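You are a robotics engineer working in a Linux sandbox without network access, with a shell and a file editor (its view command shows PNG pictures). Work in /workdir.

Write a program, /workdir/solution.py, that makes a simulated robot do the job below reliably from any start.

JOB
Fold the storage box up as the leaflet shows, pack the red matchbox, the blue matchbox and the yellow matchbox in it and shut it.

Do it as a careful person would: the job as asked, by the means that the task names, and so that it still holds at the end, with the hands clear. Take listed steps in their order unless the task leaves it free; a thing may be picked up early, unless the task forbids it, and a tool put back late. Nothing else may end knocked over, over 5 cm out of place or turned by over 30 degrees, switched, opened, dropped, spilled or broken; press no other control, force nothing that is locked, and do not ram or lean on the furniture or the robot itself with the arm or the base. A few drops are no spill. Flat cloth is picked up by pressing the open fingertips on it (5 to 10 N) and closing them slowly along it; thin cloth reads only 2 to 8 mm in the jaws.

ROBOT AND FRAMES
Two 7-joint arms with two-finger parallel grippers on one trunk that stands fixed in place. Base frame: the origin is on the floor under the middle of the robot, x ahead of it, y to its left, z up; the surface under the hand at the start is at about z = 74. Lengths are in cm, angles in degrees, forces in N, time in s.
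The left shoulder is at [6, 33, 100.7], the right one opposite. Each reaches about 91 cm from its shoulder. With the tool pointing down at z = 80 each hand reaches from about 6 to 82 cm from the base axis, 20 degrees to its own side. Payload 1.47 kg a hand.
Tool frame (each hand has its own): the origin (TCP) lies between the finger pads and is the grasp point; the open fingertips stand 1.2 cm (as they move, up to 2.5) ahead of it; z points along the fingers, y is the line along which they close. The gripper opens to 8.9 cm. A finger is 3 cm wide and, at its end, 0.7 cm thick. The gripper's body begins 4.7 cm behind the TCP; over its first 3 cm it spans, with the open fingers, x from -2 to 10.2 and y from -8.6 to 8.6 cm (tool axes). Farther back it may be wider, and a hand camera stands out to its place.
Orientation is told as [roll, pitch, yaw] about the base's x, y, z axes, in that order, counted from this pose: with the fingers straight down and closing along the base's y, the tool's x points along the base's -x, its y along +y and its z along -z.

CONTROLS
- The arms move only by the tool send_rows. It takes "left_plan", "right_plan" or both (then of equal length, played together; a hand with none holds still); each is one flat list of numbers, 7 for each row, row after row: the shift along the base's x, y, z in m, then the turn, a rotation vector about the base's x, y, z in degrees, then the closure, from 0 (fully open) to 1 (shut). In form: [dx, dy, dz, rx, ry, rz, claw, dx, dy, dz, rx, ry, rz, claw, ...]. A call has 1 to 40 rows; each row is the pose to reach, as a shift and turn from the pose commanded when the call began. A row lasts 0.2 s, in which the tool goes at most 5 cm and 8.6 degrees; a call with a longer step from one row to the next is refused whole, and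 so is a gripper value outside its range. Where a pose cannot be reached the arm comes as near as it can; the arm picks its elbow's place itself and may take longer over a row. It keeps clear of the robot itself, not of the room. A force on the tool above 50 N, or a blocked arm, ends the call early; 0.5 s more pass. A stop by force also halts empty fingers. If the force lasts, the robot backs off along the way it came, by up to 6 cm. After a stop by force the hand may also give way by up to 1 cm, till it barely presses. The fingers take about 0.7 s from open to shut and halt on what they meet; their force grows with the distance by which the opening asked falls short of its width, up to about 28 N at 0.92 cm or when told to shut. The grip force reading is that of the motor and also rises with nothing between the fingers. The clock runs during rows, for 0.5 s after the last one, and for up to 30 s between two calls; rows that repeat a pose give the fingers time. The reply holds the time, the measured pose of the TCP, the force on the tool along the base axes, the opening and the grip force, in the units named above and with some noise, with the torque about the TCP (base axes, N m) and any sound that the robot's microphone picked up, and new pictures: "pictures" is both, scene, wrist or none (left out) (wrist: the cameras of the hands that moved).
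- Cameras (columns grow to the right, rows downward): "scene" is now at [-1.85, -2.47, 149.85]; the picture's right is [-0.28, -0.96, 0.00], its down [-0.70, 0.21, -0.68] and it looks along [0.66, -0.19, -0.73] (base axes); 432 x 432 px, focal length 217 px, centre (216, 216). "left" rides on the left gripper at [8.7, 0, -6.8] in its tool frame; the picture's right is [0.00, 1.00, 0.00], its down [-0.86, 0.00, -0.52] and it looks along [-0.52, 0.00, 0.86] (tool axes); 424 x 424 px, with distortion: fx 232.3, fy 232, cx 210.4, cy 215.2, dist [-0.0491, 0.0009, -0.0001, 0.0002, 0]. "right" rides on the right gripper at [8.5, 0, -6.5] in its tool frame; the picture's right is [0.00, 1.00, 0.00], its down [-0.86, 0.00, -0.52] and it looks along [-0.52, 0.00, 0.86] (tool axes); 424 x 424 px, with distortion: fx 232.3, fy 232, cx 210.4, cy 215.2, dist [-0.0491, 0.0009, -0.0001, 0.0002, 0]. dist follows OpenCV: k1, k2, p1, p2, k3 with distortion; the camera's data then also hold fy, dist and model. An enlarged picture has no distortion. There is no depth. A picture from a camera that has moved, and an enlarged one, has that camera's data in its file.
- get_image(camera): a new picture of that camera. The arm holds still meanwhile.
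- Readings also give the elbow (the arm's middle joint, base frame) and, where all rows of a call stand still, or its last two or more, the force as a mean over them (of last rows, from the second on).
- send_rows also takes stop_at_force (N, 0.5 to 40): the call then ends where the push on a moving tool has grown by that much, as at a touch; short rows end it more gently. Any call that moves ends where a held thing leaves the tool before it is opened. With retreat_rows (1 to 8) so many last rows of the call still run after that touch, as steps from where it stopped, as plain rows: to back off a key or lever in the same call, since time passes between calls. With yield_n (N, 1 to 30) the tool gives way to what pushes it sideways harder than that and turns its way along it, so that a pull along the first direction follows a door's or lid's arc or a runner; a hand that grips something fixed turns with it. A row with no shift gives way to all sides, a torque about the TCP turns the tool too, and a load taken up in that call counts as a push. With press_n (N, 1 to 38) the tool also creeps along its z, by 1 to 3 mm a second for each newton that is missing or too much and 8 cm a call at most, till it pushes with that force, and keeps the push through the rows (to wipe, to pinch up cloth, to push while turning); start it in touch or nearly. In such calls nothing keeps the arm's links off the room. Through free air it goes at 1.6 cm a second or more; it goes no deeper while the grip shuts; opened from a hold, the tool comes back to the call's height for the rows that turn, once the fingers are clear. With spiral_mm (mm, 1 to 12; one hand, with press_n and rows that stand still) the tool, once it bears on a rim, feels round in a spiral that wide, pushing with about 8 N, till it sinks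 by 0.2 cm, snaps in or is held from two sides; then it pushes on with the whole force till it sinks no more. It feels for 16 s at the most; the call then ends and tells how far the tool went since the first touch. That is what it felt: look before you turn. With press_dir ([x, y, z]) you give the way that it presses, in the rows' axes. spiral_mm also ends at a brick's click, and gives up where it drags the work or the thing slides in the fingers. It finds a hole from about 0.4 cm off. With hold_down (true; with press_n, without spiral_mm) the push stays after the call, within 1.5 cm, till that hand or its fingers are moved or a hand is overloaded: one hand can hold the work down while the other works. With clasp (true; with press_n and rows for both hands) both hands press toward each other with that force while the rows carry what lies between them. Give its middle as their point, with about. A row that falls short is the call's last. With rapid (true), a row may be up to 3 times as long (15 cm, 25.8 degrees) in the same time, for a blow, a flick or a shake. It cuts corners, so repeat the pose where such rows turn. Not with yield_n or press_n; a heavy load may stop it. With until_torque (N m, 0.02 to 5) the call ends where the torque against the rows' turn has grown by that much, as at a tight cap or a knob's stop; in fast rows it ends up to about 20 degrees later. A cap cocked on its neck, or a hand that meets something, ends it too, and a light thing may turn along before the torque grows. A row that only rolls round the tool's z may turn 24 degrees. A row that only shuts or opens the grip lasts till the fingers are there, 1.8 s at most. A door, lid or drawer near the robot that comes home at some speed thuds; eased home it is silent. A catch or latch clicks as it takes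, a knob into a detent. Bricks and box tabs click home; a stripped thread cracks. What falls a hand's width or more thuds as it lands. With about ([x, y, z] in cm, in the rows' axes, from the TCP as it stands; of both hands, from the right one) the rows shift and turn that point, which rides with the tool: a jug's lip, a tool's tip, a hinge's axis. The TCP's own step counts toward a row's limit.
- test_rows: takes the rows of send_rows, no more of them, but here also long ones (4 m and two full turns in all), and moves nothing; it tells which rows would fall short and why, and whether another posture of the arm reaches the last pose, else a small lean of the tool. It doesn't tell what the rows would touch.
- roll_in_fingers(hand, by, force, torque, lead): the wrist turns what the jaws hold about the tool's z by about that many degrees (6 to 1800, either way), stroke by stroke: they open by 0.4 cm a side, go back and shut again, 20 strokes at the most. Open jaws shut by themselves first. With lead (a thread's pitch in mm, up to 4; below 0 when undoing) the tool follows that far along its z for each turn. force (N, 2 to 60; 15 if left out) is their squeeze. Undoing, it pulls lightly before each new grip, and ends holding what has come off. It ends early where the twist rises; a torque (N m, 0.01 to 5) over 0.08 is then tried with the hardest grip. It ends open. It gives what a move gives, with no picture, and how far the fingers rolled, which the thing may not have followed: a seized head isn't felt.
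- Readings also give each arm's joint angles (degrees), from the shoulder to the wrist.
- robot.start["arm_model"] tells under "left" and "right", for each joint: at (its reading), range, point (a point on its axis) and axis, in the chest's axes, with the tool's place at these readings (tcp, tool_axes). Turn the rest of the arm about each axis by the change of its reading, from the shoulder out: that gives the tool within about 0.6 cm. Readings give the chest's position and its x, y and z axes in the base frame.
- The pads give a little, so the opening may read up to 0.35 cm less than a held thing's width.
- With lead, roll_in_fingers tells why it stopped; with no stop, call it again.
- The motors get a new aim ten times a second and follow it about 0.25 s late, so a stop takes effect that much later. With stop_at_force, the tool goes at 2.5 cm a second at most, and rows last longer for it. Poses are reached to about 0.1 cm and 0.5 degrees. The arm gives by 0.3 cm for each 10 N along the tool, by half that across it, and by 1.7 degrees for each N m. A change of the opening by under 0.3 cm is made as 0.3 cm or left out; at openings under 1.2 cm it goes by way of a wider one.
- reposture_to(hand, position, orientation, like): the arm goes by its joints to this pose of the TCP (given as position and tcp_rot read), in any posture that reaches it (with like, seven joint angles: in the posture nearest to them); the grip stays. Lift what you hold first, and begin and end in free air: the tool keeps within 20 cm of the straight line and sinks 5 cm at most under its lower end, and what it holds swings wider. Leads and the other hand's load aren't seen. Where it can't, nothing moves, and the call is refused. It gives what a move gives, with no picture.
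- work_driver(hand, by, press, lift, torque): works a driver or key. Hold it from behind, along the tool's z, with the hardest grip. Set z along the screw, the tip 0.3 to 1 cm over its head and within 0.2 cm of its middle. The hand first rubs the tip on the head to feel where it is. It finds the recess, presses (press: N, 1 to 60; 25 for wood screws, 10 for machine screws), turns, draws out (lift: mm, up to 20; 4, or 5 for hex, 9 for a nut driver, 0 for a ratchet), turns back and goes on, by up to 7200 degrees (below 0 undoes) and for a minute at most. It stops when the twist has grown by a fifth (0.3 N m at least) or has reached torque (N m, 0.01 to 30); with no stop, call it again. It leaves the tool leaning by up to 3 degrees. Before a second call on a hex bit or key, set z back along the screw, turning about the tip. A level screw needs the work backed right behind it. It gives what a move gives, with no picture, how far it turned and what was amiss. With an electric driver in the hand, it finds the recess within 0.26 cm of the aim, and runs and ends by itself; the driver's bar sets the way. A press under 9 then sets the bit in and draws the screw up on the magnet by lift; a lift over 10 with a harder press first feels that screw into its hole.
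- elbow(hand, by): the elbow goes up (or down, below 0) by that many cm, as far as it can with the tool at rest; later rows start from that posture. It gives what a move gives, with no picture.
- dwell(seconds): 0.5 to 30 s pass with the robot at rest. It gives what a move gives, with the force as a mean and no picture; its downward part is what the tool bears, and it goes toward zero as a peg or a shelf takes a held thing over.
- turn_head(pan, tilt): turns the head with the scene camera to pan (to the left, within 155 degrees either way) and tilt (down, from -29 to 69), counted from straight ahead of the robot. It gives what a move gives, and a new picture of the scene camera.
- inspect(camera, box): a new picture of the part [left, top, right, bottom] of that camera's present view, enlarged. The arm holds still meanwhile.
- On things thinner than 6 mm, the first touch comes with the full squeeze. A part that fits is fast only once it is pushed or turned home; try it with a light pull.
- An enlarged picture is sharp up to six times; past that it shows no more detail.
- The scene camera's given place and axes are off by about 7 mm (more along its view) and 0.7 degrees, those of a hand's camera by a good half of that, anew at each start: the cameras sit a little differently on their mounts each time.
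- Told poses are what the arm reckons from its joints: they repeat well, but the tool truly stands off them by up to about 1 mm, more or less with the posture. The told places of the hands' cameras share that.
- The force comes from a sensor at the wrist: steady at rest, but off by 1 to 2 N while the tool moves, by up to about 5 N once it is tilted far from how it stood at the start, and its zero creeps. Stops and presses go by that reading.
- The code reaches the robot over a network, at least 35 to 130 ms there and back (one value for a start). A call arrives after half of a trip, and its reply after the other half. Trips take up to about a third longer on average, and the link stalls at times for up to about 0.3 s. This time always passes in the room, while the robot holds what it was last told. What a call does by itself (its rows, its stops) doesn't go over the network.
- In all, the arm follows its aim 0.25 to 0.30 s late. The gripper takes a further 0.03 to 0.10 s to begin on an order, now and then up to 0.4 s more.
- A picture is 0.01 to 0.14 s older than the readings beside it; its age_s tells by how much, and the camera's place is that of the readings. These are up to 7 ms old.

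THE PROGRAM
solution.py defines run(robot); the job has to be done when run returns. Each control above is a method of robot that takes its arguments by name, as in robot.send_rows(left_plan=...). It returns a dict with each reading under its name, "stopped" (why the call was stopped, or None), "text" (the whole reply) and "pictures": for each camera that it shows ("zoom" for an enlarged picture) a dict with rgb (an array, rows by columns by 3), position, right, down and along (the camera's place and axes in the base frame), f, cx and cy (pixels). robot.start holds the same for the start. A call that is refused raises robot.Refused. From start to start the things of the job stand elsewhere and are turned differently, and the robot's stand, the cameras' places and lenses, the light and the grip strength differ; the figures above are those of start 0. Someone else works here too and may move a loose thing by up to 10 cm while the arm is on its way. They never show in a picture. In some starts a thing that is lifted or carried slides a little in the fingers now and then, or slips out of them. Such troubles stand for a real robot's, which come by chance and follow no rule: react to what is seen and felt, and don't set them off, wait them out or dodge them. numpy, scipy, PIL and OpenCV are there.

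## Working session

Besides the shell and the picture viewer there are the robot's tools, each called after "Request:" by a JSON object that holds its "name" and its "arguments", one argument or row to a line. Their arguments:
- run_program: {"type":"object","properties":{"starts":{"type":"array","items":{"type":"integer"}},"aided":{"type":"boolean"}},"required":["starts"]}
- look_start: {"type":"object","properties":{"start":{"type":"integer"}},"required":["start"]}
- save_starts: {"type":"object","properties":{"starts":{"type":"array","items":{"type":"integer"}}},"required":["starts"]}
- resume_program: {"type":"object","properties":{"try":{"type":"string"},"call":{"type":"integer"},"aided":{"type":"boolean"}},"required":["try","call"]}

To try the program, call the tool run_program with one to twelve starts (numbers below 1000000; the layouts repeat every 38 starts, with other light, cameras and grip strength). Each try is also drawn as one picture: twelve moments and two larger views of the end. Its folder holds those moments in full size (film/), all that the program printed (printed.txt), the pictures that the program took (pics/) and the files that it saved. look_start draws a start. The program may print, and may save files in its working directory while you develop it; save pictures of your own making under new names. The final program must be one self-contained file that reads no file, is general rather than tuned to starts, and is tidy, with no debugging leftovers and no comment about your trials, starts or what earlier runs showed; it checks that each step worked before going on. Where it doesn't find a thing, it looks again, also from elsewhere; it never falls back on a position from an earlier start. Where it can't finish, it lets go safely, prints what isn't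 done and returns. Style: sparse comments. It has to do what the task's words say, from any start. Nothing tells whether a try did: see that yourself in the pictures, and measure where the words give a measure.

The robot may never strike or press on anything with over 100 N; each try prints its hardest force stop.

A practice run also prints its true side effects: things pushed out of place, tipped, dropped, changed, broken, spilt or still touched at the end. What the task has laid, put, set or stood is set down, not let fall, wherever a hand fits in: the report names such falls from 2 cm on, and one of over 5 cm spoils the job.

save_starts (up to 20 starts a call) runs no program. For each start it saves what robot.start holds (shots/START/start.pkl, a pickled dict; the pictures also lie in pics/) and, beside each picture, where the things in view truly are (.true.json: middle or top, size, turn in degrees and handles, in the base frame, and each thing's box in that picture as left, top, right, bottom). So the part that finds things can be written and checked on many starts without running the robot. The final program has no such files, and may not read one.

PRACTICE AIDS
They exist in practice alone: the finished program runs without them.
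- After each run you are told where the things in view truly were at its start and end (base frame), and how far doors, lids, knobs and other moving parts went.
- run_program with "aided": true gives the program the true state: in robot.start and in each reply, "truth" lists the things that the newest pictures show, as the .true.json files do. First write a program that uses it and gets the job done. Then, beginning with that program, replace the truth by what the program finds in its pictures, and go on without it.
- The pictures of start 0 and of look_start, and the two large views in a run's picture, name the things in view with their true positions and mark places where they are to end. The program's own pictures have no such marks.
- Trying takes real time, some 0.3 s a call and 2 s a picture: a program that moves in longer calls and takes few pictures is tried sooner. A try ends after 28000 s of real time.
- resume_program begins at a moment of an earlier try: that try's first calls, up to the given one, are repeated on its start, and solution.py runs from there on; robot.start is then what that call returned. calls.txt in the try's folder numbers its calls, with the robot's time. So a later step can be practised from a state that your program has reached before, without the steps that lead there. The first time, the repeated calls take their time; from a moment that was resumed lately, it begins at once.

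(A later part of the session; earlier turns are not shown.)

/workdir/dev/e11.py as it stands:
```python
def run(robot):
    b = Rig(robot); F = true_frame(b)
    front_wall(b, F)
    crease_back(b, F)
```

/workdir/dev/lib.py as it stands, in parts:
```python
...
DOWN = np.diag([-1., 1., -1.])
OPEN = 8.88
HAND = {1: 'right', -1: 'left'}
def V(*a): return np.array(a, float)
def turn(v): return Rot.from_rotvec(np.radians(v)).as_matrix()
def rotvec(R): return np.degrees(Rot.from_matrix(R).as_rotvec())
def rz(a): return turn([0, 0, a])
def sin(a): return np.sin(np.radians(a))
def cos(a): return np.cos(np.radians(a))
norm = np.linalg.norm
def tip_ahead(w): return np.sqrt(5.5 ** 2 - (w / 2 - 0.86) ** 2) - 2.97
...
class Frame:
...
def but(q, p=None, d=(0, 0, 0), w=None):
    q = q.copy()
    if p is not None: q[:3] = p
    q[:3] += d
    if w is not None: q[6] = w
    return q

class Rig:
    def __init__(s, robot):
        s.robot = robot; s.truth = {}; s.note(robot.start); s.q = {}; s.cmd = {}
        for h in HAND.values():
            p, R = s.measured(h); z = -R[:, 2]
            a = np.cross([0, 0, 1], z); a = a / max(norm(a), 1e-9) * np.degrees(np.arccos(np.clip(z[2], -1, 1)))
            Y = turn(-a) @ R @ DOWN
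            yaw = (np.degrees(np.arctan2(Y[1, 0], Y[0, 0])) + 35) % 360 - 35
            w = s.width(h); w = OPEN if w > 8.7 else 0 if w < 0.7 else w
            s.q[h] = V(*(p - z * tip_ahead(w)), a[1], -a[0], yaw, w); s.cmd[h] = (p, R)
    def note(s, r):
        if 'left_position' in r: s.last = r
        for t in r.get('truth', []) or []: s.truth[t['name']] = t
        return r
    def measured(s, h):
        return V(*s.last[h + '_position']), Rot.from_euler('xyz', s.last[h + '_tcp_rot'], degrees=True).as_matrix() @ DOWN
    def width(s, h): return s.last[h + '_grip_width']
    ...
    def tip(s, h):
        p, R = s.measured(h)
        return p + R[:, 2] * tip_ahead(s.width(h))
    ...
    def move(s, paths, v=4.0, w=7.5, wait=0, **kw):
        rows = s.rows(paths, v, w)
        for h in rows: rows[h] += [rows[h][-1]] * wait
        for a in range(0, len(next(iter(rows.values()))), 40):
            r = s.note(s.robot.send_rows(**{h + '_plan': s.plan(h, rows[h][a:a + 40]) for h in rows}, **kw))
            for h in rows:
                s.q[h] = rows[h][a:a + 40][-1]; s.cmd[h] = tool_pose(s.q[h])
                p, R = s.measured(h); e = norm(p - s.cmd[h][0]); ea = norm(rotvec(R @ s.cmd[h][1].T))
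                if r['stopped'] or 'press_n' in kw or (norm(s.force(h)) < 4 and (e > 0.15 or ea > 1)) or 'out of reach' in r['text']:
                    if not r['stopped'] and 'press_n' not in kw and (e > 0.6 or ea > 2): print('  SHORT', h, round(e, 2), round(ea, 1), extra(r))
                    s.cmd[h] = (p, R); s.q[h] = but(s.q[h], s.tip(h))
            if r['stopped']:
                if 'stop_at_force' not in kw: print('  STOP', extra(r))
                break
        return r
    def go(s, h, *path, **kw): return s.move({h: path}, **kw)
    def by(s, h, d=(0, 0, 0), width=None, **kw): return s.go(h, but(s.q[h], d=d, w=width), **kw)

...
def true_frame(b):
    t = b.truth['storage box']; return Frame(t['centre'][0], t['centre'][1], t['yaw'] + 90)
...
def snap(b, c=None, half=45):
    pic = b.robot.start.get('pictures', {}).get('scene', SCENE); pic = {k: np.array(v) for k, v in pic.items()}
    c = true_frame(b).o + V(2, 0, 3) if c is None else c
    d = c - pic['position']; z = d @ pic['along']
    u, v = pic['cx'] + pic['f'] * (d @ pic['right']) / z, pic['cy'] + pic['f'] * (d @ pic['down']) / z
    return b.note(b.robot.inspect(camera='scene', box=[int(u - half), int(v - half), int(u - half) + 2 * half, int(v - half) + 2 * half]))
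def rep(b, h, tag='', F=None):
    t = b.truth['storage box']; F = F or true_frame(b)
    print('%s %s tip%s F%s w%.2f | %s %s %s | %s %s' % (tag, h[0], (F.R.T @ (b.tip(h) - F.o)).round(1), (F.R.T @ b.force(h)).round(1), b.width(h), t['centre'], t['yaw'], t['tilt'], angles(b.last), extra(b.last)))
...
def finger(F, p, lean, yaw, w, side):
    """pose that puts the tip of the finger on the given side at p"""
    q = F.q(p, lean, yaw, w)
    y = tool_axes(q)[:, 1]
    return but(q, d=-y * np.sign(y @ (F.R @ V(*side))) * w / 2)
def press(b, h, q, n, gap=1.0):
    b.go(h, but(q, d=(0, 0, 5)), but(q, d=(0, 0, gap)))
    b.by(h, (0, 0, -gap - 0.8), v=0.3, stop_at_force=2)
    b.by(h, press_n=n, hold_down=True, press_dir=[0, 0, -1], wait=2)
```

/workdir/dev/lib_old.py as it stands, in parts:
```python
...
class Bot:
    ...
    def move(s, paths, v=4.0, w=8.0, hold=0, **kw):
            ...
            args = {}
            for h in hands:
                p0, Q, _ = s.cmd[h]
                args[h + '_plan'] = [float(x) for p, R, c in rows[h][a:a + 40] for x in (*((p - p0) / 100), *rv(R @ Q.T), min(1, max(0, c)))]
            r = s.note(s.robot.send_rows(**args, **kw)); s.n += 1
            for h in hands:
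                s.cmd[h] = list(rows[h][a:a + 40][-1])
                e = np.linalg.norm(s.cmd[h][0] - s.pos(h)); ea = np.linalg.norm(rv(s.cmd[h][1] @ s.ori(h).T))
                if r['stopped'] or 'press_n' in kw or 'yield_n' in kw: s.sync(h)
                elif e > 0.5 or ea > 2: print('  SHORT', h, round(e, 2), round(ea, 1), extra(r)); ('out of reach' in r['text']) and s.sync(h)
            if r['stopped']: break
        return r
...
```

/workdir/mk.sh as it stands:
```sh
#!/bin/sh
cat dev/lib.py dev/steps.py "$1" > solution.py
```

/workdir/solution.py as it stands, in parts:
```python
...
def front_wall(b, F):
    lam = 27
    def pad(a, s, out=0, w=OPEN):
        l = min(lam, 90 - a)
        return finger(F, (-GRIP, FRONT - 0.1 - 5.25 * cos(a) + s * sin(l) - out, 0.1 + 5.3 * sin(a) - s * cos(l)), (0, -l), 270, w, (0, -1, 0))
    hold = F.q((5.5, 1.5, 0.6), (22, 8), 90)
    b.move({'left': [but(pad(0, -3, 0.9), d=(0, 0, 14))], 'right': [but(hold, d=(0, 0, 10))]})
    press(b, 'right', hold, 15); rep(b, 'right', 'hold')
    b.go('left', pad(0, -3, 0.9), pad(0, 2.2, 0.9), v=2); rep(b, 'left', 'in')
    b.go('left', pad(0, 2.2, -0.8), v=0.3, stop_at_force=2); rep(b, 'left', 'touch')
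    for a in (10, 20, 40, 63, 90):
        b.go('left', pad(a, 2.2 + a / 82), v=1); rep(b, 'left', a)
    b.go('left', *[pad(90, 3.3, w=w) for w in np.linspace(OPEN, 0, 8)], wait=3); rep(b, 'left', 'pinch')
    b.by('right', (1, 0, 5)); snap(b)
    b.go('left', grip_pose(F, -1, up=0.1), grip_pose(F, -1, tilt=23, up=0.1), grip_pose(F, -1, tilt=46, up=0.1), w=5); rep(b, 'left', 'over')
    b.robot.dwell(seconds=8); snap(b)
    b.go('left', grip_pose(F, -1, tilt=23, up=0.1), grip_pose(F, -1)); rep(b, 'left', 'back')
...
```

Request:
{"name": "resume_program", "arguments": {
  "try": "010_start0",
  "call": 16,
  "aided": true
}}

```text
start 0: the program crashed; ended at 62 s after 18 calls; force stops 0; side effects: keepsake front is still touched; picture: runs/018_start0/film.png
truly, at the start (base frame, cm): storage box middle [48.3, -33.9, 74.1], turned -85.0 degrees; red matchbox middle [58.5, -11.3, 74.8], turned -7.0 degrees; storage box inside top [48.7, -33.9, 74.2], turned -85.0 degrees; blue matchbox middle [66.4, -51.8, 74.8], turned -1.0 degrees; yellow matchbox middle [74.0, -3.6, 74.8], turned -108.0 degrees; short paste brush middle [59.4, 1.5, 83.6], turned -90.0 degrees; yellow little drawer middle [51.0, 10.5, 79.2], turned 0.0 degrees; glue pot middle [58.5, 1.5, 77.3], turned -90.0 degrees; red little drawer middle [64.5, 10.0, 79.2], turned -86.0 degrees; storage box right wall top middle [49.5, -48.1, 74.1], turned to 0.0 degrees (shut 90.0, open 0.0); storage box right front ear middle [41.4, -45.2, 74.1], turned to -0.0 degrees (shut 90.0, open 0.0); storage box right inner wall middle [49.8, -51.0, 74.1], turned to 0.0 degrees (shut 90.0, open 0.0); storage box right outer wall middle [49.3, -45.2, 74.1], turned to -0.0 degrees (shut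 90.0, open 0.0); storage box right back ear middle [57.1, -43.9, 74.1], turned to 0.0 degrees (shut 90.0, open 0.0); storage box front wall middle [40.3, -34.6, 74.1], turned to 0.0 degrees (shut 90.0, open 0.0); storage box left inner wall middle [46.9, -16.9, 74.1], turned to 0.0 degrees (shut 90.0, open 0.0)
truly, at the end (base frame, cm): storage box middle [43.5, -25.9, 74.1], turned -89.0 degrees; red matchbox middle [58.4, -11.1, 74.8], turned -4.0 degrees; storage box inside top [43.9, -25.9, 74.2], turned -89.0 degrees; yellow matchbox middle [74.0, -3.6, 74.8], turned -108.0 degrees; storage box front wall middle [39.5, -26.0, 76.4], turned to 119.0 degrees (shut 90.0, open 0.0); storage box left front ear middle [39.2, -15.4, 76.3], turned to 0.3 degrees (shut 90.0, open 0.0); storage box right outer wall middle [43.7, -37.2, 74.1], turned to 0.3 degrees (shut 90.0, open 0.0); storage box left outer wall middle [43.3, -14.7, 74.1], turned to 0.0 degrees (shut 90.0, open 0.0); storage box right front ear middle [39.6, -36.7, 76.3], turned to 0.0 degrees (shut 90.0, open 0.0); storage box right back ear middle [51.6, -36.5, 74.1], turned to 0.3 degrees (shut 90.0, open 0.0); storage box right wall top middle [43.8, -40.2, 74.1], turned to -0.0 degrees (shut 90.0, open 0.0); storage box back wall middle [51.6, -25.8, 74.1], turned to -0.0 degrees (shut 90.0, open 0.0); storage box left wall top middle [43.3, -11.7, 74.1], turned to 0.0 degrees (shut 90.0, open 0.0); storage box right inner wall middle [43.8, -43.1, 74.1], turned to -0.0 degrees (shut 90.0, open 0.0); storage box left back ear middle [51.2, -15.1, 74.1], turned to 0.3 degrees (shut 90.0, open 0.0); storage box left inner wall middle [43.2, -8.8, 74.1], turned to 0.0 degrees (shut 90.0, open 0.0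)
truly, parts that move: storage box right wall top turns from 90 (shut) to 0 (open) degrees: 0 at the start, 0 to 0 on the way, -0 at the end; storage box right front ear turns from 90 (shut) to 0 (open) degrees: -0 at the start, -0 to -0 on the way, 0 at the end; storage box right inner wall turns from 90 (shut) to 0 (open) degrees: 0 at the start, 0 to 0 on the way, -0 at the end; storage box right outer wall turns from 90 (shut) to 0 (open) degrees: -0 at the start, -0 to 0.3 on the way, 0.3 at the end; storage box right back ear turns from 90 (shut) to 0 (open) degrees: 0 at the start, 0 to 0.3 on the way, 0.3 at the end; storage box front wall turns from 90 (shut) to 0 (open) degrees: 0 at the start, 0 to 119 on the way, 119 at the end; storage box left inner wall turns from 90 (shut) to 0 (open) degrees: 0 at the start, 0 to 0 on the way, 0 at the end; storage box right lid wing turns from 90 (shut) to 0 (open) degrees: 0.3 at the start, 0.3 to 0.3 on the way, 0.3 at the end
hold r tip[5.5 1.5 0.7] F[-0.5 -4.5 16.4] w0.00 | [43.4, -26.2, 74.1] -89.0 0 |  
in l tip[-3.8 -6.7  0.2] F[ 0.7 -0.3  0.5] w8.88 | [43.4, -26.2, 74.1] -89.0 0 |  
touch l tip[-3.8 -5.9  0.2] F[ 1.1 -0.3  0.2] w8.88 | [43.6, -26.2, 74.1] -90.0 0 | FW=1 stopped in row 6 (left hand): touch
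10 l tip[-3.7 -6.   0.9] F[-0.2 -1.7 -0.7] w8.88 | [43.6, -26.2, 74.1] -90.0 0 | FW=5 
20 l tip[-3.7 -5.9  1.6] F[-0.4 -2.9 -1.6] w8.88 | [43.7, -26.2, 74.1] -90.0 0 | FW=13 
40 l tip[-3.5 -5.1  3.2] F[-0.4 -4.4 -0.1] w8.88 | [44.0, -26.2, 74.1] -91.0 0 | FW=32 
63 l tip[-3.5 -3.4  4.4] F[ 1.5 -2.1  0. ] w8.88 | [44.1, -26.2, 74.1] -92.0 0 | FW=57 
90 l tip[-3.8 -1.9  2. ] F[ 0.1 -1.2 -0.7] w8.88 | [44.1, -26.2, 74.1] -92.0 0 | FW=81 
pinch l tip[-3.5 -5.4  2.2] F[4.3 2.2 0. ] w0.20 | [43.7, -26.1, 74.1] -89.0 0 | FW=89 
  SHORT left 1.19 16.9 left hand out of reach, approached as far as the arm can: row 8 (row 8: the arm is stretched; short by 0.3 cm and 3.0 degrees)
over l tip[-3.5 -4.3  2. ] F[-1.  -0.2  1.3] w0.20 | [43.5, -25.9, 74.1] -89.0 0 | FW=119 left hand out of reach, approached as far as the arm can: row 8 (row 8: the arm is stretched; short by 0.3 cm and 3.0 degrees)
Traceback (most recent call last):
  File "solution.py", line 154, in run
    front_wall(b, F)
    ~~~~~~~~~~^^^^^^
  File "solution.py", line 140, in front_wall
    b.go('left', grip_pose(F, -1, tilt=23, up=0.1), grip_pose(F, -1)); rep(b, 'left', 'back')
    ~~~~^^^^^^^^^^^^^^^^^^^^^^^^^^^^^^^^^^^^^^^^^^^^^^^^^^^^^^^^^^^^^
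  File "solution.py", line 88, in go
    def go(s, h, *path, **kw): return s.move({h: path}, **kw)
                                      ~~~~~~^^^^^^^^^^^^^^^^^
  File "solution.py", line 77, in move
    r = s.note(s.robot.send_rows(**{h + '_plan': s.plan(h, rows[h][a:a + 40]) for h in rows}, **kw))
               ~~~~~~~~~~~~~~~~~^^^^^^^^^^^^^^^^^^^^^^^^^^^^^^^^^^^^^^^^^^^^^^^^^^^^^^^^^^^^^^^^^^^
Refused: row 1 steps farther than a row can; nothing moved
```

```bash
cd /workdir && python - <<'E'
s=open('dev/lib.py').read()
old=s[s.index("        for h in HAND.values():\n            p, R = s.measured(h)"):s.index("    def note(s, r):")]
new='''        for h in HAND.values():
            w = s.width(h); s.q[h] = V(0, 0, 0, 0, 0, 145, OPEN if w > 8.7 else 0 if w < 0.7 else w); s.sync(h)
    def sync(s, h):
        p, R = s.cmd[h] = s.measured(h)
        a = np.cross([0, 0, 1], -R[:, 2])
        a *= np.degrees(np.arccos(np.clip(-R[2, 2], -1, 1))) / max(norm(a), 1e-9)
        yaw, w = s.q[h][5:]
        yaw += rotvec(turn(-a) @ R @ DOWN @ rz(-yaw))[2]
        s.q[h] = V(*(p + R[:, 2] * tip_ahead(w)), a[1], -a[0], yaw, w)
'''
s=s.replace(old,new).replace("s.cmd[h] = (p, R); s.q[h] = but(s.q[h], s.tip(h))","s.sync(h)")
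open('dev/lib.py','w').write(s)
E
cat > dev/steps.py <<'E'
FRONT, WALL = -5.35, 5.35
GRIP = 3.8
def outward(s): return 180 - 90 * s
def grip_pose(F, s, w=0, up=0):
    return F.q((s * GRIP, FRONT, 2.0 + up), (0, 0), outward(s), w)
def pinch(b, F, s):
    h = HAND[s]
    q = lambda w, up=0: but(grip_pose(F, s, w, up), d=F.R @ V(0, -w / 12, 0))
    b.go(h, q(5, 9), q(5), wait=1); b.go(h, q(3), q(1.5), q(0), wait=3)
def let_go(b, F, s):
    h = HAND[s]
    b.go(h, but(grip_pose(F, s, 3), d=F.R @ V(0, -0.3, 0)), wait=2); b.by(h, (0, 0, 7))
def front_wall(b, F):
    lam = 27
    def pad(a, s, out=0):
        l = min(lam, 90 - a)
        return finger(F, (-GRIP, FRONT - 0.1 - 5.25 * cos(a) + s * sin(l) - out, 0.1 + 5.3 * sin(a) - s * cos(l)), (0, -l), 270, OPEN, (0, -1, 0))
    def over(a): return finger(F, (-GRIP, FRONT - 4.3 * cos(a), 0.2 + 4.3 * sin(a)), (0, 0), 270, OPEN, (0, -1, 0))
    hold = F.q((5.5, 1.5, 0.6), (22, 8), 90)
    b.move({'left': [but(pad(0, -3, 0.9), d=(0, 0, 14))], 'right': [but(hold, d=(0, 0, 10))]})
    press(b, 'right', hold, 15); rep(b, 'right', 'hold')
    b.go('left', pad(0, -3, 0.9), pad(0, 2.2, 0.9), v=2); rep(b, 'left', 'in')
    b.go('left', *[pad(a, 2.2 - a / 75) for a in (0, 10, 20, 35, 50, 63, 76, 90)], *[over(a) for a in (105, 120, 130, 138)], v=1.5); rep(b, 'left', 'over')
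    b.robot.dwell(seconds=5); snap(b); rep(b, 'left', 'over')
    b.go('left', over(110), but(over(80), d=(0, 0, 4)), F.q((-14, -5, 14), (-15, 0), 270, 0)); rep(b, 'left', 'back')
    b.by('right', (1, 0, 8)); rep(b, 'right', 'up')
def crease_back(b, F):
    pinch(b, F, 1); rep(b, 'right', 'pinch')
    press(b, 'left', F.q((-6, 8.4, 0.6), (-22, 5), 270), 6); rep(b, 'left', 'hold')
    def arc(be):
        t = be * 0.5
        return F.q((GRIP, 5.35 - 10.7 * cos(be) + 2 * sin(t), 10.7 * sin(be) + 2 * cos(t)), (0, t), 90)
    b.go('right', *[arc(x) for x in (10, 20, 30, 40)], v=1.5, wait=5); snap(b); rep(b, 'right', 40)
    b.go('left', F.q((-10, 10, 6), (-22, 5), 270), F.q((-17, 4, 16), (0, 0), 270, 5)); rep(b, 'right', 'free')
    b.go('right', *[arc(x) for x in (30, 20, 10, 0)], v=1.5); snap(b); rep(b, 'right', 'down')
    press(b, 'left', F.q((-17, 0, 0.2), (0, 0), 270, 6), 12); rep(b, 'left', 'hold')
    let_go(b, F, 1); snap(b); rep(b, 'right', 'up')
def back_wall(b, F):
    def wing(a, X=11.0, r=12.2):
        return F.q((X, 5.35 + r * cos(a) + 1.55, r * sin(a) - 1.4), (45, 0), 0)
    b.go('right', F.q((20, 0, 14), (20, 0), 45), F.q((18, 18, 7), (45, 0), 0), F.q((15, 18, 1.2), (45, 0), 0), F.q((11, 18, 1.2), (45, 0), 0)); rep(b, 'right', 'under')
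    for a in (30, 60, 90, 110, 120, 130):
        b.go('right', wing(a - 10), wing(a), v=2); rep(b, 'right', a)
    snap(b)
E
./mk.sh dev/e11.py; sed -i 's/    crease_back(b, F)/    F = true_frame(b); crease_back(b, F); back_wall(b, true_frame(b))/' dev/e11.py; ./mk.sh dev/e11.py
```

```text
(no output)
```

Request:
{"name": "resume_program", "arguments": {
  "try": "010_start0",
  "call": 16,
  "aided": true
}}

```text
start 0: the program ran to its end; ended at 89 s after 34 calls; force stops 0; side effects: keepsake left inner is still touched; picture: runs/019_start0/film.png
truly, at the start (base frame, cm): storage box middle [48.3, -33.9, 74.1], turned -85.0 degrees; red matchbox middle [58.5, -11.3, 74.8], turned -7.0 degrees; storage box inside top [48.7, -33.9, 74.2], turned -85.0 degrees; blue matchbox middle [66.4, -51.8, 74.8], turned -1.0 degrees; yellow matchbox middle [74.0, -3.6, 74.8], turned -108.0 degrees; short paste brush middle [59.4, 1.5, 83.6], turned -90.0 degrees; yellow little drawer middle [51.0, 10.5, 79.2], turned 0.0 degrees; glue pot middle [58.5, 1.5, 77.3], turned -90.0 degrees; red little drawer middle [64.5, 10.0, 79.2], turned -86.0 degrees; storage box right wall top middle [49.5, -48.1, 74.1], turned to 0.0 degrees (shut 90.0, open 0.0); storage box right front ear middle [41.4, -45.2, 74.1], turned to -0.0 degrees (shut 90.0, open 0.0); storage box right inner wall middle [49.8, -51.0, 74.1], turned to 0.0 degrees (shut 90.0, open 0.0); storage box right outer wall middle [49.3, -45.2, 74.1], turned to -0.0 degrees (shut 90.0, open 0.0); storage box right back ear middle [57.1, -43.9, 74.1], turned to 0.0 degrees (shut 90.0, open 0.0); storage box front wall middle [40.3, -34.6, 74.1], turned to 0.0 degrees (shut 90.0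, open 0.0); storage box left inner wall middle [46.9, -16.9, 74.1], turned to 0.0 degrees (shut 90.0, open 0.0)
truly, at the end (base frame, cm): storage box middle [44.5, -25.9, 74.1], turned -88.0 degrees; red matchbox middle [58.5, -11.3, 74.8], turned -7.0 degrees; storage box inside top [44.9, -25.9, 74.2], turned -88.0 degrees; blue matchbox middle [66.4, -51.8, 74.8], turned -1.0 degrees; yellow matchbox middle [74.0, -3.6, 74.8], turned -108.0 degrees; storage box left inner wall middle [44.0, -8.8, 74.1], turned to 0.4 degrees (shut 90.0, open 0.0); storage box left wall top middle [44.1, -11.7, 74.1], turned to -0.4 degrees (shut 90.0, open 0.0); storage box left outer wall middle [44.2, -14.6, 74.1], turned to -0.0 degrees (shut 90.0, open 0.0); storage box right front ear middle [38.8, -36.7, 76.6], turned to 0.0 degrees (shut 90.0, open 0.0); storage box left front ear middle [38.2, -15.4, 76.6], turned to 0.3 degrees (shut 90.0, open 0.0); storage box left back ear middle [52.0, -15.0, 74.6], turned to 1.2 degrees (shut 90.0, open 0.0); storage box right wall top middle [44.9, -40.1, 74.1], turned to 0.0 degrees (shut 90.0, open 0.0); storage box right outer wall middle [44.8, -37.2, 74.1], turned to 0.1 degrees (shut 90.0, open 0.0); storage box right inner wall middle [45.0, -43.0, 74.1], turned to -0.1 degrees (shut 90.0, open 0.0); storage box right back ear middle [52.6, -36.4, 74.6], turned to 0.2 degrees (shut 90.0, open 0.0); storage box front wall middle [38.5, -26.1, 76.7], turned to 75.2 degrees (shut 90.0, open 0.0)
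truly, parts that move: storage box right wall top turns from 90 (shut) to 0 (open) degrees: 0 at the start, 0 to 0 on the way, 0 at the end; storage box right front ear turns from 90 (shut) to 0 (open) degrees: -0 at the start, -0 to -0 on the way, 0 at the end; storage box right inner wall turns from 90 (shut) to 0 (open) degrees: 0 at the start, -0.1 to 0 on the way, -0.1 at the end; storage box right outer wall turns from 90 (shut) to 0 (open) degrees: -0 at the start, -0 to 0.3 on the way, 0.1 at the end; storage box right back ear turns from 90 (shut) to 0 (open) degrees: 0 at the start, 0 to 0.3 on the way, 0.2 at the end; storage box front wall turns from 90 (shut) to 0 (open) degrees: 0 at the start, 0 to 130.6 on the way, 75.2 at the end; storage box left inner wall turns from 90 (shut) to 0 (open) degrees: 0 at the start, 0 to 0.8 on the way, 0.4 at the end; storage box right lid wing turns from 90 (shut) to 0 (open) degrees: 0.3 at the start, -4.4 to 16.3 on the way, 5 at the end
hold r tip[5.5 1.5 0.7] F[-0.3 -4.1 15.3] w0.00 | [43.4, -26.2, 74.1] -89.0 0 |  
in l tip[-3.8 -6.7  0.2] F[ 1.  -0.1  0.7] w8.88 | [43.4, -26.2, 74.1] -89.0 0 |  
over l tip[-3.8  1.7  3.2] F[-0.1 -0.7  1.9] w8.88 | [43.8, -26.1, 74.1] -91.0 0 | FW=130 
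over l tip[-3.8  1.7  3.2] F[-0.1 -0.7  1.9] w8.88 | [43.8, -26.1, 74.1] -91.0 0 | FW=130 
back l tip[-13.8  -6.1  13.8] F[-0.3 -0.5  0.8] w0.00 | [43.9, -26.1, 74.1] -91.0 0 | FW=76 
up r tip[5.5 2.3 8.1] F[-0.3  0.7 -0.1] w0.00 | [43.8, -26.1, 74.1] -91.0 0 | FW=75 
pinch r tip[ 3.8 -5.3  2.1] F[-0.9 -0.9  3.8] w0.20 | [43.8, -26.1, 74.1] -91.0 0 | FW=90 
hold l tip[-5.8  8.5  0.7] F[-1.9 -2.3  6.5] w0.00 | [43.9, -26.1, 74.1] -91.0 0 | FW=90 
40 r tip[ 3.8 -3.4  8.8] F[ 1.  -1.3 -0.2] w0.20 | [45.1, -26.1, 77.6] -91.0 38 | BW=36 FW=72 L=2 
free r tip[ 3.8 -4.   8.8] F[-0.   0.5 -0.1] w0.20 | [45.7, -26.1, 78.4] -91.0 28 | BW=20 FW=82 
down r tip[ 3.8 -5.4  2.2] F[-0.1 -0.   0.4] w0.20 | [43.9, -26.1, 74.1] -91.0 0 | BW=12 FW=90 
hold l tip[-16.9  -0.    0.1] F[-5.  -4.3 13.5] w6.19 | [43.9, -26.1, 74.1] -91.0 0 | BW=12 FW=90 
up r tip[ 3.8 -5.8  9. ] F[0.2 0.  0.3] w3.00 | [43.9, -26.1, 74.1] -91.0 0 | BW=12 FW=76 
under r tip[12.5 17.4  1.3] F[7.4 5.1 0.4] w0.00 | [44.4, -25.9, 74.4] -89.0 2 | BW=12 LBE=1 LOW=2 RLW=-4 TF=1 
30 r tip[12.2 16.4  4.7] F[3.6 2.1 0.8] w0.00 | [44.5, -25.9, 75.0] -88.0 4 | BW=16 L=2 LBE=1 LIW=1 LOW=2 LWT=2 RLW=16 TF=1 
60 r tip[11.8 11.8  9.2] F[-0.3  0.3 -0.2] w0.00 | [44.5, -25.9, 74.1] -88.0 0 | BW=10 LBE=1 RLW=5 
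90 r tip[11.5  5.7 10.8] F[-0.1  0.3  0.1] w0.00 | [44.5, -25.9, 74.1] -88.0 0 | FW=75 LBE=1 RLW=5 
110 r tip[11.3  1.5 10. ] F[-0.2  0.5 -0.2] w0.00 | [44.5, -25.9, 74.1] -88.0 0 | FW=75 LBE=1 RLW=5 
120 r tip[11.2 -0.4  9.1] F[-0.1  0.4  0. ] w0.00 | [44.5, -25.9, 74.1] -88.0 0 | FW=75 LBE=1 
130 r tip[11.1 -2.1  7.9] F[-0.3  0.6  0.1] w0.00 | [44.5, -25.9, 74.1] -88.0 0 | FW=75 LBE=1
```

```bash
cd /workdir && python - <<'E'
s=open('dev/steps.py').read()
s=s[:s.index('def crease_back')]
s=s.replace("(105, 120, 130, 138)","(105, 120, 132, 144)").replace("dwell(seconds=5)","dwell(seconds=8)")
s+='''def crease_back(b, F):
    pinch(b, F, 1); rep(b, 'right', 'pinch')
    press(b, 'left', F.q((-6, 9.0, 0.6), (-22, 8), 270), 6); rep(b, 'left', 'hold')
    def arc(be):
        t = be * 0.6
        return F.q((GRIP, 5.35 - 10.7 * cos(be) + 2 * sin(t), 10.7 * sin(be) + 2 * cos(t)), (0, t), 90)
    b.go('right', *[arc(x) for x in range(10, 61, 10)], v=1.5, wait=12); snap(b); rep(b, 'right', 60)
    b.go('left', F.q((-10, 10, 6), (-22, 8), 270), F.q((-20, 6, 18), (-15, 0), 270), F.q((-20, -2, 18), (-15, 0), 270)); rep(b, 'right', 'free')
    b.go('right', *[arc(x) for x in range(50, -1, -10)], v=2); snap(b); rep(b, 'right', 'down')
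    press(b, 'left', F.q((-6, 0, 0.6), (-25, -5), 270), 15); rep(b, 'left', 'hold')
    let_go(b, F, 1); snap(b); rep(b, 'right', 'up')
def side_q(F, s, p, lean=45, w=0): return finger(F, (s * p[0], p[1], p[2]), (s * lean, 0), 0, w, (-s, 0, 1))
def wing_push(F, a):
    if a < 90: return side_q(F, 1, (9.5, 6.9 + 13.2 * cos(a), max(1.2, 13.2 * sin(a) - 3.8)))
    return side_q(F, 1, (9.5, 6.9 + 9.5 * cos(a), 9.5 * sin(a) + 0.3))
def back_wall(b, F):
    b.go('right', F.q((20, 0, 14), (20, 0), 45), side_q(F, 1, (18, 18.5, 7)), side_q(F, 1, (14.5, 18.5, 1.2)), side_q(F, 1, (9.5, 18.5, 1.2)), v=3); rep(b, 'right', 'under')
    b.go('right', *[wing_push(F, a) for a in (30, 45, 60)], v=2); snap(b); rep(b, 'right', 60)
    b.go('right', *[wing_push(F, a) for a in (75, 90, 98)], v=2, wait=5); snap(b); rep(b, 'right', 98)
    b.go('right', *[wing_push(F, a) for a in (90, 75, 60, 45)], v=3); rep(b, 'right', 45)
    b.go('left', F.q((-8, 0, 7), (-25, -5), 270))
    press(b, 'left', F.q((-17.5, 0, 0.2), (-5, 0), 270, 6), 15); rep(b, 'left', 'hold')
    b.go('right', *[wing_push(F, a) for a in (60, 75, 90, 105, 120, 132)], v=2); snap(b); rep(b, 'right', 132)
    b.go('right', wing_push(F, 140), v=1); rep(b, 'right', 140)
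    b.go('right', wing_push(F, 146), v=1); rep(b, 'right', 146)
    b.robot.dwell(seconds=8); snap(b); rep(b, 'right', 'held')
    b.go('right', *[wing_push(F, a) for a in (130, 110, 90, 70)], side_q(F, 1, (18, 11, 9)), v=3); snap(b); rep(b, 'right', 'off')
    b.by('left', (0, 0, 8))
def ear(b, F, s, side, most=140):
    h = HAND[s]
    def at(e, r=3.1): return side_q(F, s, (8.8 + r * cos(e), side * (5.45 - r * sin(e) + 1.55 * np.clip((90 - e) / 25, -1, 1)), 1.6))
    start = side_q(F, s, (12.3, side * 8.5, 1.6))
    b.go(h, but(start, d=F.R @ V(s * 5, 0, 7)), start)
    b.go(h, at(0, 3.7), at(25, 3.6), at(50, 3.3), *[at(e) for e in (70, 90, 115, most)], v=1.5, wait=4); snap(b); rep(b, h, 'ear')
    b.go(h, at(110), at(80), but(at(80), d=F.R @ V(s * 7, 0, 6))); rep(b, h, 'ear off')
'''
open('dev/steps.py','w').write(s)
E
cat > dev/e11.py <<'E'
def run(robot):
    b = Rig(robot); F = true_frame(b)
    front_wall(b, F)
    F = true_frame(b); crease_back(b, F); back_wall(b, true_frame(b))
    F = true_frame(b); pinch(b, F, -1); rep(b, 'left', 'pinch')
    ear(b, F, 1, 1); ear(b, F, 1, -1); snap(b); rep(b, 'right')
E
./mk.sh dev/e11.py
```

```text
(no output)
```

Request:
{"name": "resume_program", "arguments": {
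  "try": "010_start0",
  "call": 16,
  "aided": true
}}

```text
start 0: the program ran to its end; ended at 135 s after 56 calls; force stops 0; side effects: keepsake front is still touched; picture: runs/020_start0/film.png
truly, at the start (base frame, cm): storage box middle [48.3, -33.9, 74.1], turned -85.0 degrees; red matchbox middle [58.5, -11.3, 74.8], turned -7.0 degrees; storage box inside top [48.7, -33.9, 74.2], turned -85.0 degrees; blue matchbox middle [66.4, -51.8, 74.8], turned -1.0 degrees; yellow matchbox middle [74.0, -3.6, 74.8], turned -108.0 degrees; short paste brush middle [59.4, 1.5, 83.6], turned -90.0 degrees; yellow little drawer middle [51.0, 10.5, 79.2], turned 0.0 degrees; glue pot middle [58.5, 1.5, 77.3], turned -90.0 degrees; red little drawer middle [64.5, 10.0, 79.2], turned -86.0 degrees; storage box right wall top middle [49.5, -48.1, 74.1], turned to 0.0 degrees (shut 90.0, open 0.0); storage box right front ear middle [41.4, -45.2, 74.1], turned to -0.0 degrees (shut 90.0, open 0.0); storage box right inner wall middle [49.8, -51.0, 74.1], turned to 0.0 degrees (shut 90.0, open 0.0); storage box right outer wall middle [49.3, -45.2, 74.1], turned to -0.0 degrees (shut 90.0, open 0.0); storage box right back ear middle [57.1, -43.9, 74.1], turned to 0.0 degrees (shut 90.0, open 0.0); storage box front wall middle [40.3, -34.6, 74.1], turned to 0.0 degrees (shut 90.0, open 0.0); storage box left inner wall middle [46.9, -16.9, 74.1], turned to 0.0 degrees (shut 90.0, open 0.0)
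truly, at the end (base frame, cm): storage box middle [44.1, -26.1, 74.1], turned -90.0 degrees; red matchbox middle [58.5, -11.3, 74.8], turned -7.0 degrees; storage box inside top [44.5, -26.1, 74.2], turned -90.0 degrees; blue matchbox middle [66.4, -51.8, 74.8], turned -1.0 degrees; yellow matchbox middle [74.0, -3.6, 74.8], turned -108.0 degrees; storage box front wall middle [38.7, -26.1, 76.8], turned to 89.7 degrees (shut 90.0, open 0.0); storage box left front ear middle [38.6, -15.4, 76.6], turned to 0.1 degrees (shut 90.0, open 0.0); storage box right inner wall middle [44.1, -43.2, 74.1], turned to 0.0 degrees (shut 90.0, open 0.0); storage box left outer wall middle [44.0, -14.8, 74.1], turned to 0.0 degrees (shut 90.0, open 0.0); storage box right wall top middle [44.1, -40.3, 74.1], turned to 0.0 degrees (shut 90.0, open 0.0); storage box right front ear middle [41.0, -35.0, 76.7], turned to 75.1 degrees (shut 90.0, open 0.0); storage box right outer wall middle [44.1, -37.4, 74.1], turned to 0.0 degrees (shut 90.0, open 0.0); storage box back wall middle [50.0, -26.0, 76.7], turned to 77.6 degrees (shut 90.0, open 0.0); storage box left wall top middle [44.0, -11.8, 74.1], turned to -0.2 degrees (shut 90.0, open 0.0); storage box right back ear middle [47.9, -35.2, 77.1], turned to 69.7 degrees (shut 90.0, open 0.0); storage box left back ear middle [49.9, -15.4, 76.6], turned to -1.1 degrees (shut 90.0, open 0.0)
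truly, parts that move: storage box right wall top turns from 90 (shut) to 0 (open) degrees: 0 at the start, 0 to 0 on the way, 0 at the end; storage box right front ear turns from 90 (shut) to 0 (open) degrees: -0 at the start, -0.1 to 142.8 on the way, 75.1 at the end; storage box right inner wall turns from 90 (shut) to 0 (open) degrees: 0 at the start, 0 to 0 on the way, 0 at the end; storage box right outer wall turns from 90 (shut) to 0 (open) degrees: -0 at the start, -0 to 0.5 on the way, 0 at the end; storage box right back ear turns from 90 (shut) to 0 (open) degrees: 0 at the start, -3.2 to 132.9 on the way, 69.7 at the end; storage box front wall turns from 90 (shut) to 0 (open) degrees: 0 at the start, 0 to 135.8 on the way, 89.7 at the end; storage box left inner wall turns from 90 (shut) to 0 (open) degrees: 0 at the start, 0 to 0.2 on the way, 0.2 at the end; storage box right lid wing turns from 90 (shut) to 0 (open) degrees: 0.3 at the start, 0.3 to 19.9 on the way, 7.9 at the end
0 | FW=90 
hold l tip[-6.   9.   0.7] F[-1.1 -1.9  5.2] w0.00 | [44.0, -26.1, 74.1] -91.0 0 | FW=90 
60 r tip[ 3.8 -1.6 10.9] F[ 0.3 -0.5  0.1] w0.20 | [46.7, -26.2, 78.8] -91.0 59 | BW=57 FW=68 L=1 LLW=1 
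free r tip[ 3.8 -2.7 10.9] F[-0.5  0.2  0.1] w0.20 | [47.9, -26.2, 79.7] -91.0 44 | BW=36 FW=82 L=4 
down r tip[ 3.9 -5.4  2. ] F[-0.6  0.4  1.4] w0.20 | [44.0, -26.1, 74.1] -91.0 0 | BW=23 FW=90 
hold l tip[-6.  -0.1  0.7] F[-4.8 -4.9 14.9] w0.00 | [44.0, -26.1, 74.1] -91.0 0 | BW=23 FW=90 
up r tip[ 3.7 -5.8  9. ] F[-0.2  0.3 -0.2] w3.00 | [44.1, -26.2, 74.1] -91.0 0 | BW=23 FW=80 LLW=1 
under r tip[10.6 18.1  1.3] F[4.2 2.6 0.5] w0.00 | [44.3, -26.2, 74.1] -89.0 0 | BW=23 FW=80 LLW=1 RLW=2 
60 r tip[10.2 12.7  7.6] F[ 0.7  1.3 -0.7] w0.00 | [44.5, -26.2, 74.2] -88.0 0 | BW=51 FW=80 L=5 LLW=1 LOW=1 RLW=20 
98 r tip[9.7 5.2 9.8] F[1.  1.9 1.4] w0.00 | [44.3, -26.3, 74.1] -89.0 0 | BW=94 FW=79 L=5 LLW=-3 LOW=1 RLW=19 
45 r tip[10.  15.6  5.5] F[ 0.1  0.6 -0.3] w0.00 | [44.3, -26.3, 74.1] -89.0 0 | BW=46 FW=79 L=1 LOW=1 RLW=8 
  SHORT left 1.05 0.3 
hold l tip[-17.3   0.3   0.2] F[-3.9 -3.4 15.1] w6.19 | [44.2, -26.0, 74.1] -90.0 0 | BW=45 L=1 LLW=-1 RLW=8 
132 r tip[9.6 0.4 7.3] F[ 0.1  0.9 -0.1] w0.00 | [44.0, -26.1, 74.1] -90.0 0 | LBE=-1 LLW=-1 RLW=14 
140 r tip[ 9.5 -0.5  6.4] F[-0.2  0.5  0.8] w0.00 | [44.0, -26.1, 74.1] -90.0 0 | LBE=-1 LLW=-1 RLW=13 
146 r tip[ 9.5 -1.1  5.6] F[-0.3  1.3  0.9] w0.00 | [44.0, -26.1, 74.1] -90.0 0 | LBE=-2 RBE=-1 RLW=17 
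held r tip[ 9.5 -1.1  5.6] F[-0.3  1.3  0.9] w0.00 | [44.0, -26.1, 74.1] -90.0 0 | LBE=-2 RBE=-1 RLW=17 
off r tip[18.3 10.7  9. ] F[-0.3  0.1 -0.1] w0.00 | [44.0, -26.1, 74.1] -90.0 0 | LBE=-1 LLW=-1 RBE=-1 RLW=8 
  STOP stopped in row 2 (left hand): the held thing left the tool; the commanded pose is now the measured one
pinch l tip[-3.7 -5.4  2. ] F[-0.2  0.3  0.5] w0.20 | [44.1, -26.0, 74.1] -90.0 0 | BW=78 FW=90 L=1 LBE=-1 RBE=-1 RLW=8 
ear r tip[6.5 1.7 1.6] F[0.2 0.1 0.6] w0.00 | [44.1, -26.0, 74.1] -90.0 0 | BW=79 FW=90 L=1 RBE=133 RLW=8 
ear off r tip[16.4  3.   7.6] F[-0.3  0.3  0. ] w0.00 | [44.0, -26.1, 74.1] -90.0 0 | BW=78 FW=90 RBE=70 RLW=8 
ear r tip[ 6.4 -2.   1.6] F[ 0.2  0.7 -0.3] w0.00 | [44.0, -26.1, 74.1] -90.0 0 | BW=78 FW=90 RBE=70 RFE=143 RLW=8 
ear off r tip[16.3 -3.2  7.6] F[-0.1  0.5  0. ] w0.00 | [44.1, -26.1, 74.1] -90.0 0 | BW=78 FW=90 LBE=-1 RBE=70 RFE=75 
 r tip[16.3 -3.2  7.6] F[-0.1  0.5  0. ] w0.00 | [44.1, -26.1, 74.1] -90.0 0 | BW=78 FW=90 LBE=-1 RBE=70 RFE=75
```

```bash
cd /workdir && tail -2 runs/020_start0/calls.txt | cut -c1-150; cat >> dev/steps.py <<'E'
def raise_side(b, F, s):
    h, o = HAND[s], HAND[-s]
    b.move({o: [grip_pose(F, -s, up=5)], h: [side_q(F, s, (24, -2.5, 6))]}, v=2)
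    b.go(h, side_q(F, s, (21.5, -2.5, 1.0)), side_q(F, s, (17.7, -2.5, 1.0)), v=2); snap(b); rep(b, h, 'under', F)
    b.move({o: [grip_pose(F, -s)], h: [side_q(F, s, (17.5, -2, 2.5))]}, v=1); rep(b, h, 'down', F)
    for A in ((30, 45, 60), (75, 90)):
        b.go(h, *[side_q(F, s, (8.7 + 9.0 * cos(a), 0, 9.0 * sin(a))) for a in A], v=1.5); rep(b, h, A[-1], F)
    snap(b); rep(b, h, 'up', F)
def roll_side(b, F, s):
    h = HAND[s]
    def at(t, w=None):
        lean = min(45, (180 - t) / 2)
        x, z = 8.3 - 3.6 * sin(t) + 0.28 * cos(t), 5.55 + 3.6 * cos(t) + 0.28 * sin(t)
        return side_q(F, s, (x, 0, z), lean, (8.72 - x) / cos(lean) if w is None else w)
    b.go(h, at(25, 0), at(25, 6.0), v=1.5); rep(b, h, 25, F)
    for t in (60, 90):
        b.go(h, at(t - 15, 5.8), at(t, 5.8), v=1); snap(b); rep(b, h, t, F)
    for t in (120, 150, 165, 178):
        b.go(h, at(t - 10), at(t), v=1, w=4); snap(b); rep(b, h, t, F)
    b.by(h, width=0, wait=5); snap(b); rep(b, h, 'pinch', F)
    b.by(h, width=2.5, wait=3); b.by(h, (0, 0, 7)); snap(b); rep(b, h, 'open', F)
E
cat > dev/e12.py <<'E'
def run(robot):
    b = Rig(robot); F = Frame(44.05, -26.05, 0)
    raise_side(b, F, 1); roll_side(b, F, 1)
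E
./mk.sh dev/e12.py
```

```text
71 135.3 s send_rows
72 135.4 s inspect
```

Request:
{"name": "resume_program", "arguments": {
  "try": "020_start0",
  "call": 72,
  "aided": true
}}

```text
start 0: the program ran to its end; ended at 160 s after 25 calls; force stops 0; side effects: keepsake front is still touched; picture: runs/021_start0/film.png
truly, at the start (base frame, cm): storage box middle [48.3, -33.9, 74.1], turned -85.0 degrees; red matchbox middle [58.5, -11.3, 74.8], turned -7.0 degrees; storage box inside top [48.7, -33.9, 74.2], turned -85.0 degrees; blue matchbox middle [66.4, -51.8, 74.8], turned -1.0 degrees; yellow matchbox middle [74.0, -3.6, 74.8], turned -108.0 degrees; short paste brush middle [59.4, 1.5, 83.6], turned -90.0 degrees; yellow little drawer middle [51.0, 10.5, 79.2], turned 0.0 degrees; glue pot middle [58.5, 1.5, 77.3], turned -90.0 degrees; red little drawer middle [64.5, 10.0, 79.2], turned -86.0 degrees; storage box right wall top middle [49.5, -48.1, 74.1], turned to 0.0 degrees (shut 90.0, open 0.0); storage box right front ear middle [41.4, -45.2, 74.1], turned to -0.0 degrees (shut 90.0, open 0.0); storage box right inner wall middle [49.8, -51.0, 74.1], turned to 0.0 degrees (shut 90.0, open 0.0); storage box right outer wall middle [49.3, -45.2, 74.1], turned to -0.0 degrees (shut 90.0, open 0.0); storage box right back ear middle [57.1, -43.9, 74.1], turned to 0.0 degrees (shut 90.0, open 0.0); storage box front wall middle [40.3, -34.6, 74.1], turned to 0.0 degrees (shut 90.0, open 0.0); storage box left inner wall middle [46.9, -16.9, 74.1], turned to 0.0 degrees (shut 90.0, open 0.0)
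truly, at the end (base frame, cm): storage box middle [44.0, -26.1, 74.1], turned -90.0 degrees; red matchbox middle [58.5, -11.3, 74.8], turned -7.0 degrees; storage box inside top [44.4, -26.1, 74.2], turned -90.0 degrees; blue matchbox middle [66.4, -51.8, 74.8], turned -1.0 degrees; yellow matchbox middle [74.0, -3.6, 74.8], turned -108.0 degrees; storage box front wall middle [38.7, -26.1, 76.8], turned to 90.1 degrees (shut 90.0, open 0.0); storage box left front ear middle [38.7, -15.4, 76.7], turned to 0.1 degrees (shut 90.0, open 0.0); storage box right lid wing middle [51.4, -35.9, 84.7], turned to 7.8 degrees (shut 90.0, open 0.0); storage box right back ear middle [47.9, -35.5, 77.0], turned to 62.7 degrees (shut 90.0, open 0.0); storage box right front ear middle [40.9, -35.0, 76.6], turned to 75.1 degrees (shut 90.0, open 0.0); storage box left outer wall middle [44.1, -14.8, 74.1], turned to 0.4 degrees (shut 90.0, open 0.0); storage box lid middle [51.7, -26.2, 84.5], turned to 0.5 degrees (shut 90.0, open 0.0); storage box right outer wall middle [44.0, -37.4, 74.3], turned to 3.3 degrees (shut 90.0, open 0.0); storage box back wall middle [50.0, -26.1, 76.8], turned to 77.1 degrees (shut 90.0, open 0.0); storage box right wall top middle [43.9, -40.3, 74.5], turned to 27.7 degrees (shut 90.0, open 0.0); storage box left wall top middle [44.1, -11.9, 74.2], turned to -0.2 degrees (shut 90.0, open 0.0)
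truly, parts that move: storage box right wall top turns from 90 (shut) to 0 (open) degrees: 0 at the start, 0 to 27.7 on the way, 27.7 at the end; storage box right front ear turns from 90 (shut) to 0 (open) degrees: -0 at the start, -0.1 to 142.8 on the way, 75.1 at the end; storage box right inner wall turns from 90 (shut) to 0 (open) degrees: 0 at the start, -0.6 to 13.3 on the way, -0.6 at the end; storage box right outer wall turns from 90 (shut) to 0 (open) degrees: -0 at the start, -0 to 14.5 on the way, 3.3 at the end; storage box right back ear turns from 90 (shut) to 0 (open) degrees: 0 at the start, -3.2 to 132.9 on the way, 62.7 at the end; storage box front wall turns from 90 (shut) to 0 (open) degrees: 0 at the start, 0 to 135.8 on the way, 90.1 at the end; storage box left inner wall turns from 90 (shut) to 0 (open) degrees: 0 at the start, 0 to 0.2 on the way, 0.2 at the end; storage box right lid wing turns from 90 (shut) to 0 (open) degrees: 0.3 at the start, 0.3 to 19.9 on the way, 7.8 at the end
under r tip[17.7 -2.5  1. ] F[ 1.7  0.6 -0.2] w0.00 | [43.5, -25.9, 76.6] -90.0 27 | BW=72 FW=64 LBE=-1 RBE=70 RFE=75 RIW=3 ROW=5 RWT=4 
down r tip[17.4 -1.9  2.5] F[ 0.5 -0.1 -0.6] w0.00 | [44.1, -26.2, 74.2] -90.0 1 | BW=71 FW=89 LBE=-1 RBE=70 RFE=75 RIW=13 ROW=14 RWT=15 
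60 r tip[13.2 -0.   7.8] F[-0.1  0.3  0.2] w0.00 | [44.0, -26.1, 74.1] -90.0 0 | BW=71 FW=90 RBE=70 RFE=75 RIW=-1 RLW=8 ROW=3 RWT=28 
90 r tip[ 8.6 -0.   9. ] F[-0.1  0.3  0.3] w0.00 | [44.0, -26.1, 74.1] -90.0 0 | BW=71 FW=90 RBE=70 RFE=75 RIW=-1 RLW=8 ROW=3 RWT=28 
up r tip[ 8.6 -0.   9. ] F[-0.1  0.3  0.3] w0.00 | [44.0, -26.1, 74.1] -90.0 0 | BW=71 FW=90 RBE=70 RFE=75 RIW=-1 RLW=8 ROW=3 RWT=28 
25 r tip[ 9.1 -0.   6.7] F[-0.1  0.1  0. ] w5.99 | [44.0, -26.1, 74.1] -90.0 0 | BW=71 FW=90 RBE=70 RFE=75 RIW=-1 RLW=8 ROW=3 RWT=28 
60 r tip[ 7.4 -0.   5.6] F[ 0.9 -1.6  1.6] w5.71 | [44.1, -26.0, 74.1] -90.0 0 | BW=76 FW=90 RBE=71 RFE=78 RIW=-1 RLW=8 ROW=3 RWT=28 
90 r tip[ 6.8 -0.2  3.8] F[ 1.2 -4.1  2.7] w5.77 | [44.5, -25.8, 74.1] -88.0 0 | BW=90 FW=89 RBE=76 RFE=85 RIW=-1 RLW=8 ROW=3 RWT=28 
120 r tip[6.8 0.1 2.9] F[-0.2  0.2 -0.1] w4.23 | [44.0, -26.1, 74.1] -90.0 0 | BW=77 FW=90 L=1 RBE=63 RFE=88 RIW=-1 RLW=8 ROW=3 RWT=28 
150 r tip[7.4 0.  2.3] F[-0.2  0.1  0.2] w2.52 | [44.0, -26.1, 74.1] -90.0 0 | BW=77 FW=90 RBE=63 RFE=88 RIW=-1 RLW=8 ROW=3 RWT=28 
165 r tip[ 7.8 -0.   2.1] F[0.  0.5 0.2] w1.65 | [44.0, -26.1, 74.1] -90.0 0 | BW=77 FW=90 RBE=63 RFE=88 RIW=-1 RLW=8 ROW=3 RWT=28 
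178 r tip[ 8.2 -0.   2. ] F[0.2 0.3 0. ] w0.92 | [44.0, -26.1, 74.1] -90.0 0 | BW=77 FW=90 RBE=63 RFE=88 RIW=-1 RLW=8 ROW=3 RWT=28 
pinch r tip[8.3 0.  2. ] F[0.9 0.4 2.5] w0.20 | [44.0, -26.1, 74.1] -90.0 0 | BW=77 FW=90 RBE=63 RFE=91 RIW=-1 RLW=8 ROW=3 RWT=28 
open r tip[8.2 0.  9. ] F[-0.1  0.4 -0.1] w2.49 | [44.0, -26.1, 74.1] -90.0 0 | BW=77 FW=90 RBE=63 RFE=75 RIW=-1 RLW=8 ROW=3 RWT=28
```

```bash
cd /workdir && python - <<'E'
s=open('dev/steps.py').read()
a=s.index('def raise_side'); e=s.index('def roll_side')
s=s[:a]+'''def tipped(F, s, a):
    x, z = 8.57 - GRIP, 2.0
    return F.q((s * (8.57 - x * cos(a) + z * sin(a)), FRONT, x * sin(a) + z * cos(a) + a / 100), (s * a, 0), outward(s))
def raise_side(b, F, s):
    h, o = HAND[s], HAND[-s]
    b.move({o: [tipped(F, -s, 11)], h: [side_q(F, s, (24, -1, 6))]}, w=3)
    b.go(h, side_q(F, s, (21.5, 0, 1.0)), side_q(F, s, (17.2, 0, 1.0)), v=2); snap(b); rep(b, h, 'under', F)
    b.move({o: [grip_pose(F, -s)], h: [side_q(F, s, (16, 0, 2.0))]}, v=0.5, w=3); rep(b, h, 'down', F)
    for A in (((14.6, 2.5),), ((13.2, 3.0),), ((11.5, 4.2),), ((10.2, 4.6), (9.0, 4.8))):
        b.go(h, *[side_q(F, s, (x, 0, z)) for x, z in A], v=1.0); rep(b, h, A[-1], F)
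    snap(b); rep(b, h, 'up', F)
'''+s[e:]
s=s.replace("    b.go(h, at(25, 0), at(25, 6.0), v=1.5); rep(b, h, 25, F)\n","""    b.go(h, side_q(F, s, (9.3, 0, 4.6), 45, 0), side_q(F, s, (9.3, 0, 6), 45, 0), at(10, 0), at(25, 0), v=1); snap(b); rep(b, h, 25, F)
    b.go(h, at(25, 6.0), v=1.5); rep(b, h, 25, F)
""")
open('dev/steps.py','w').write(s)
E
./mk.sh dev/e12.py
```

```text
(no output)
```

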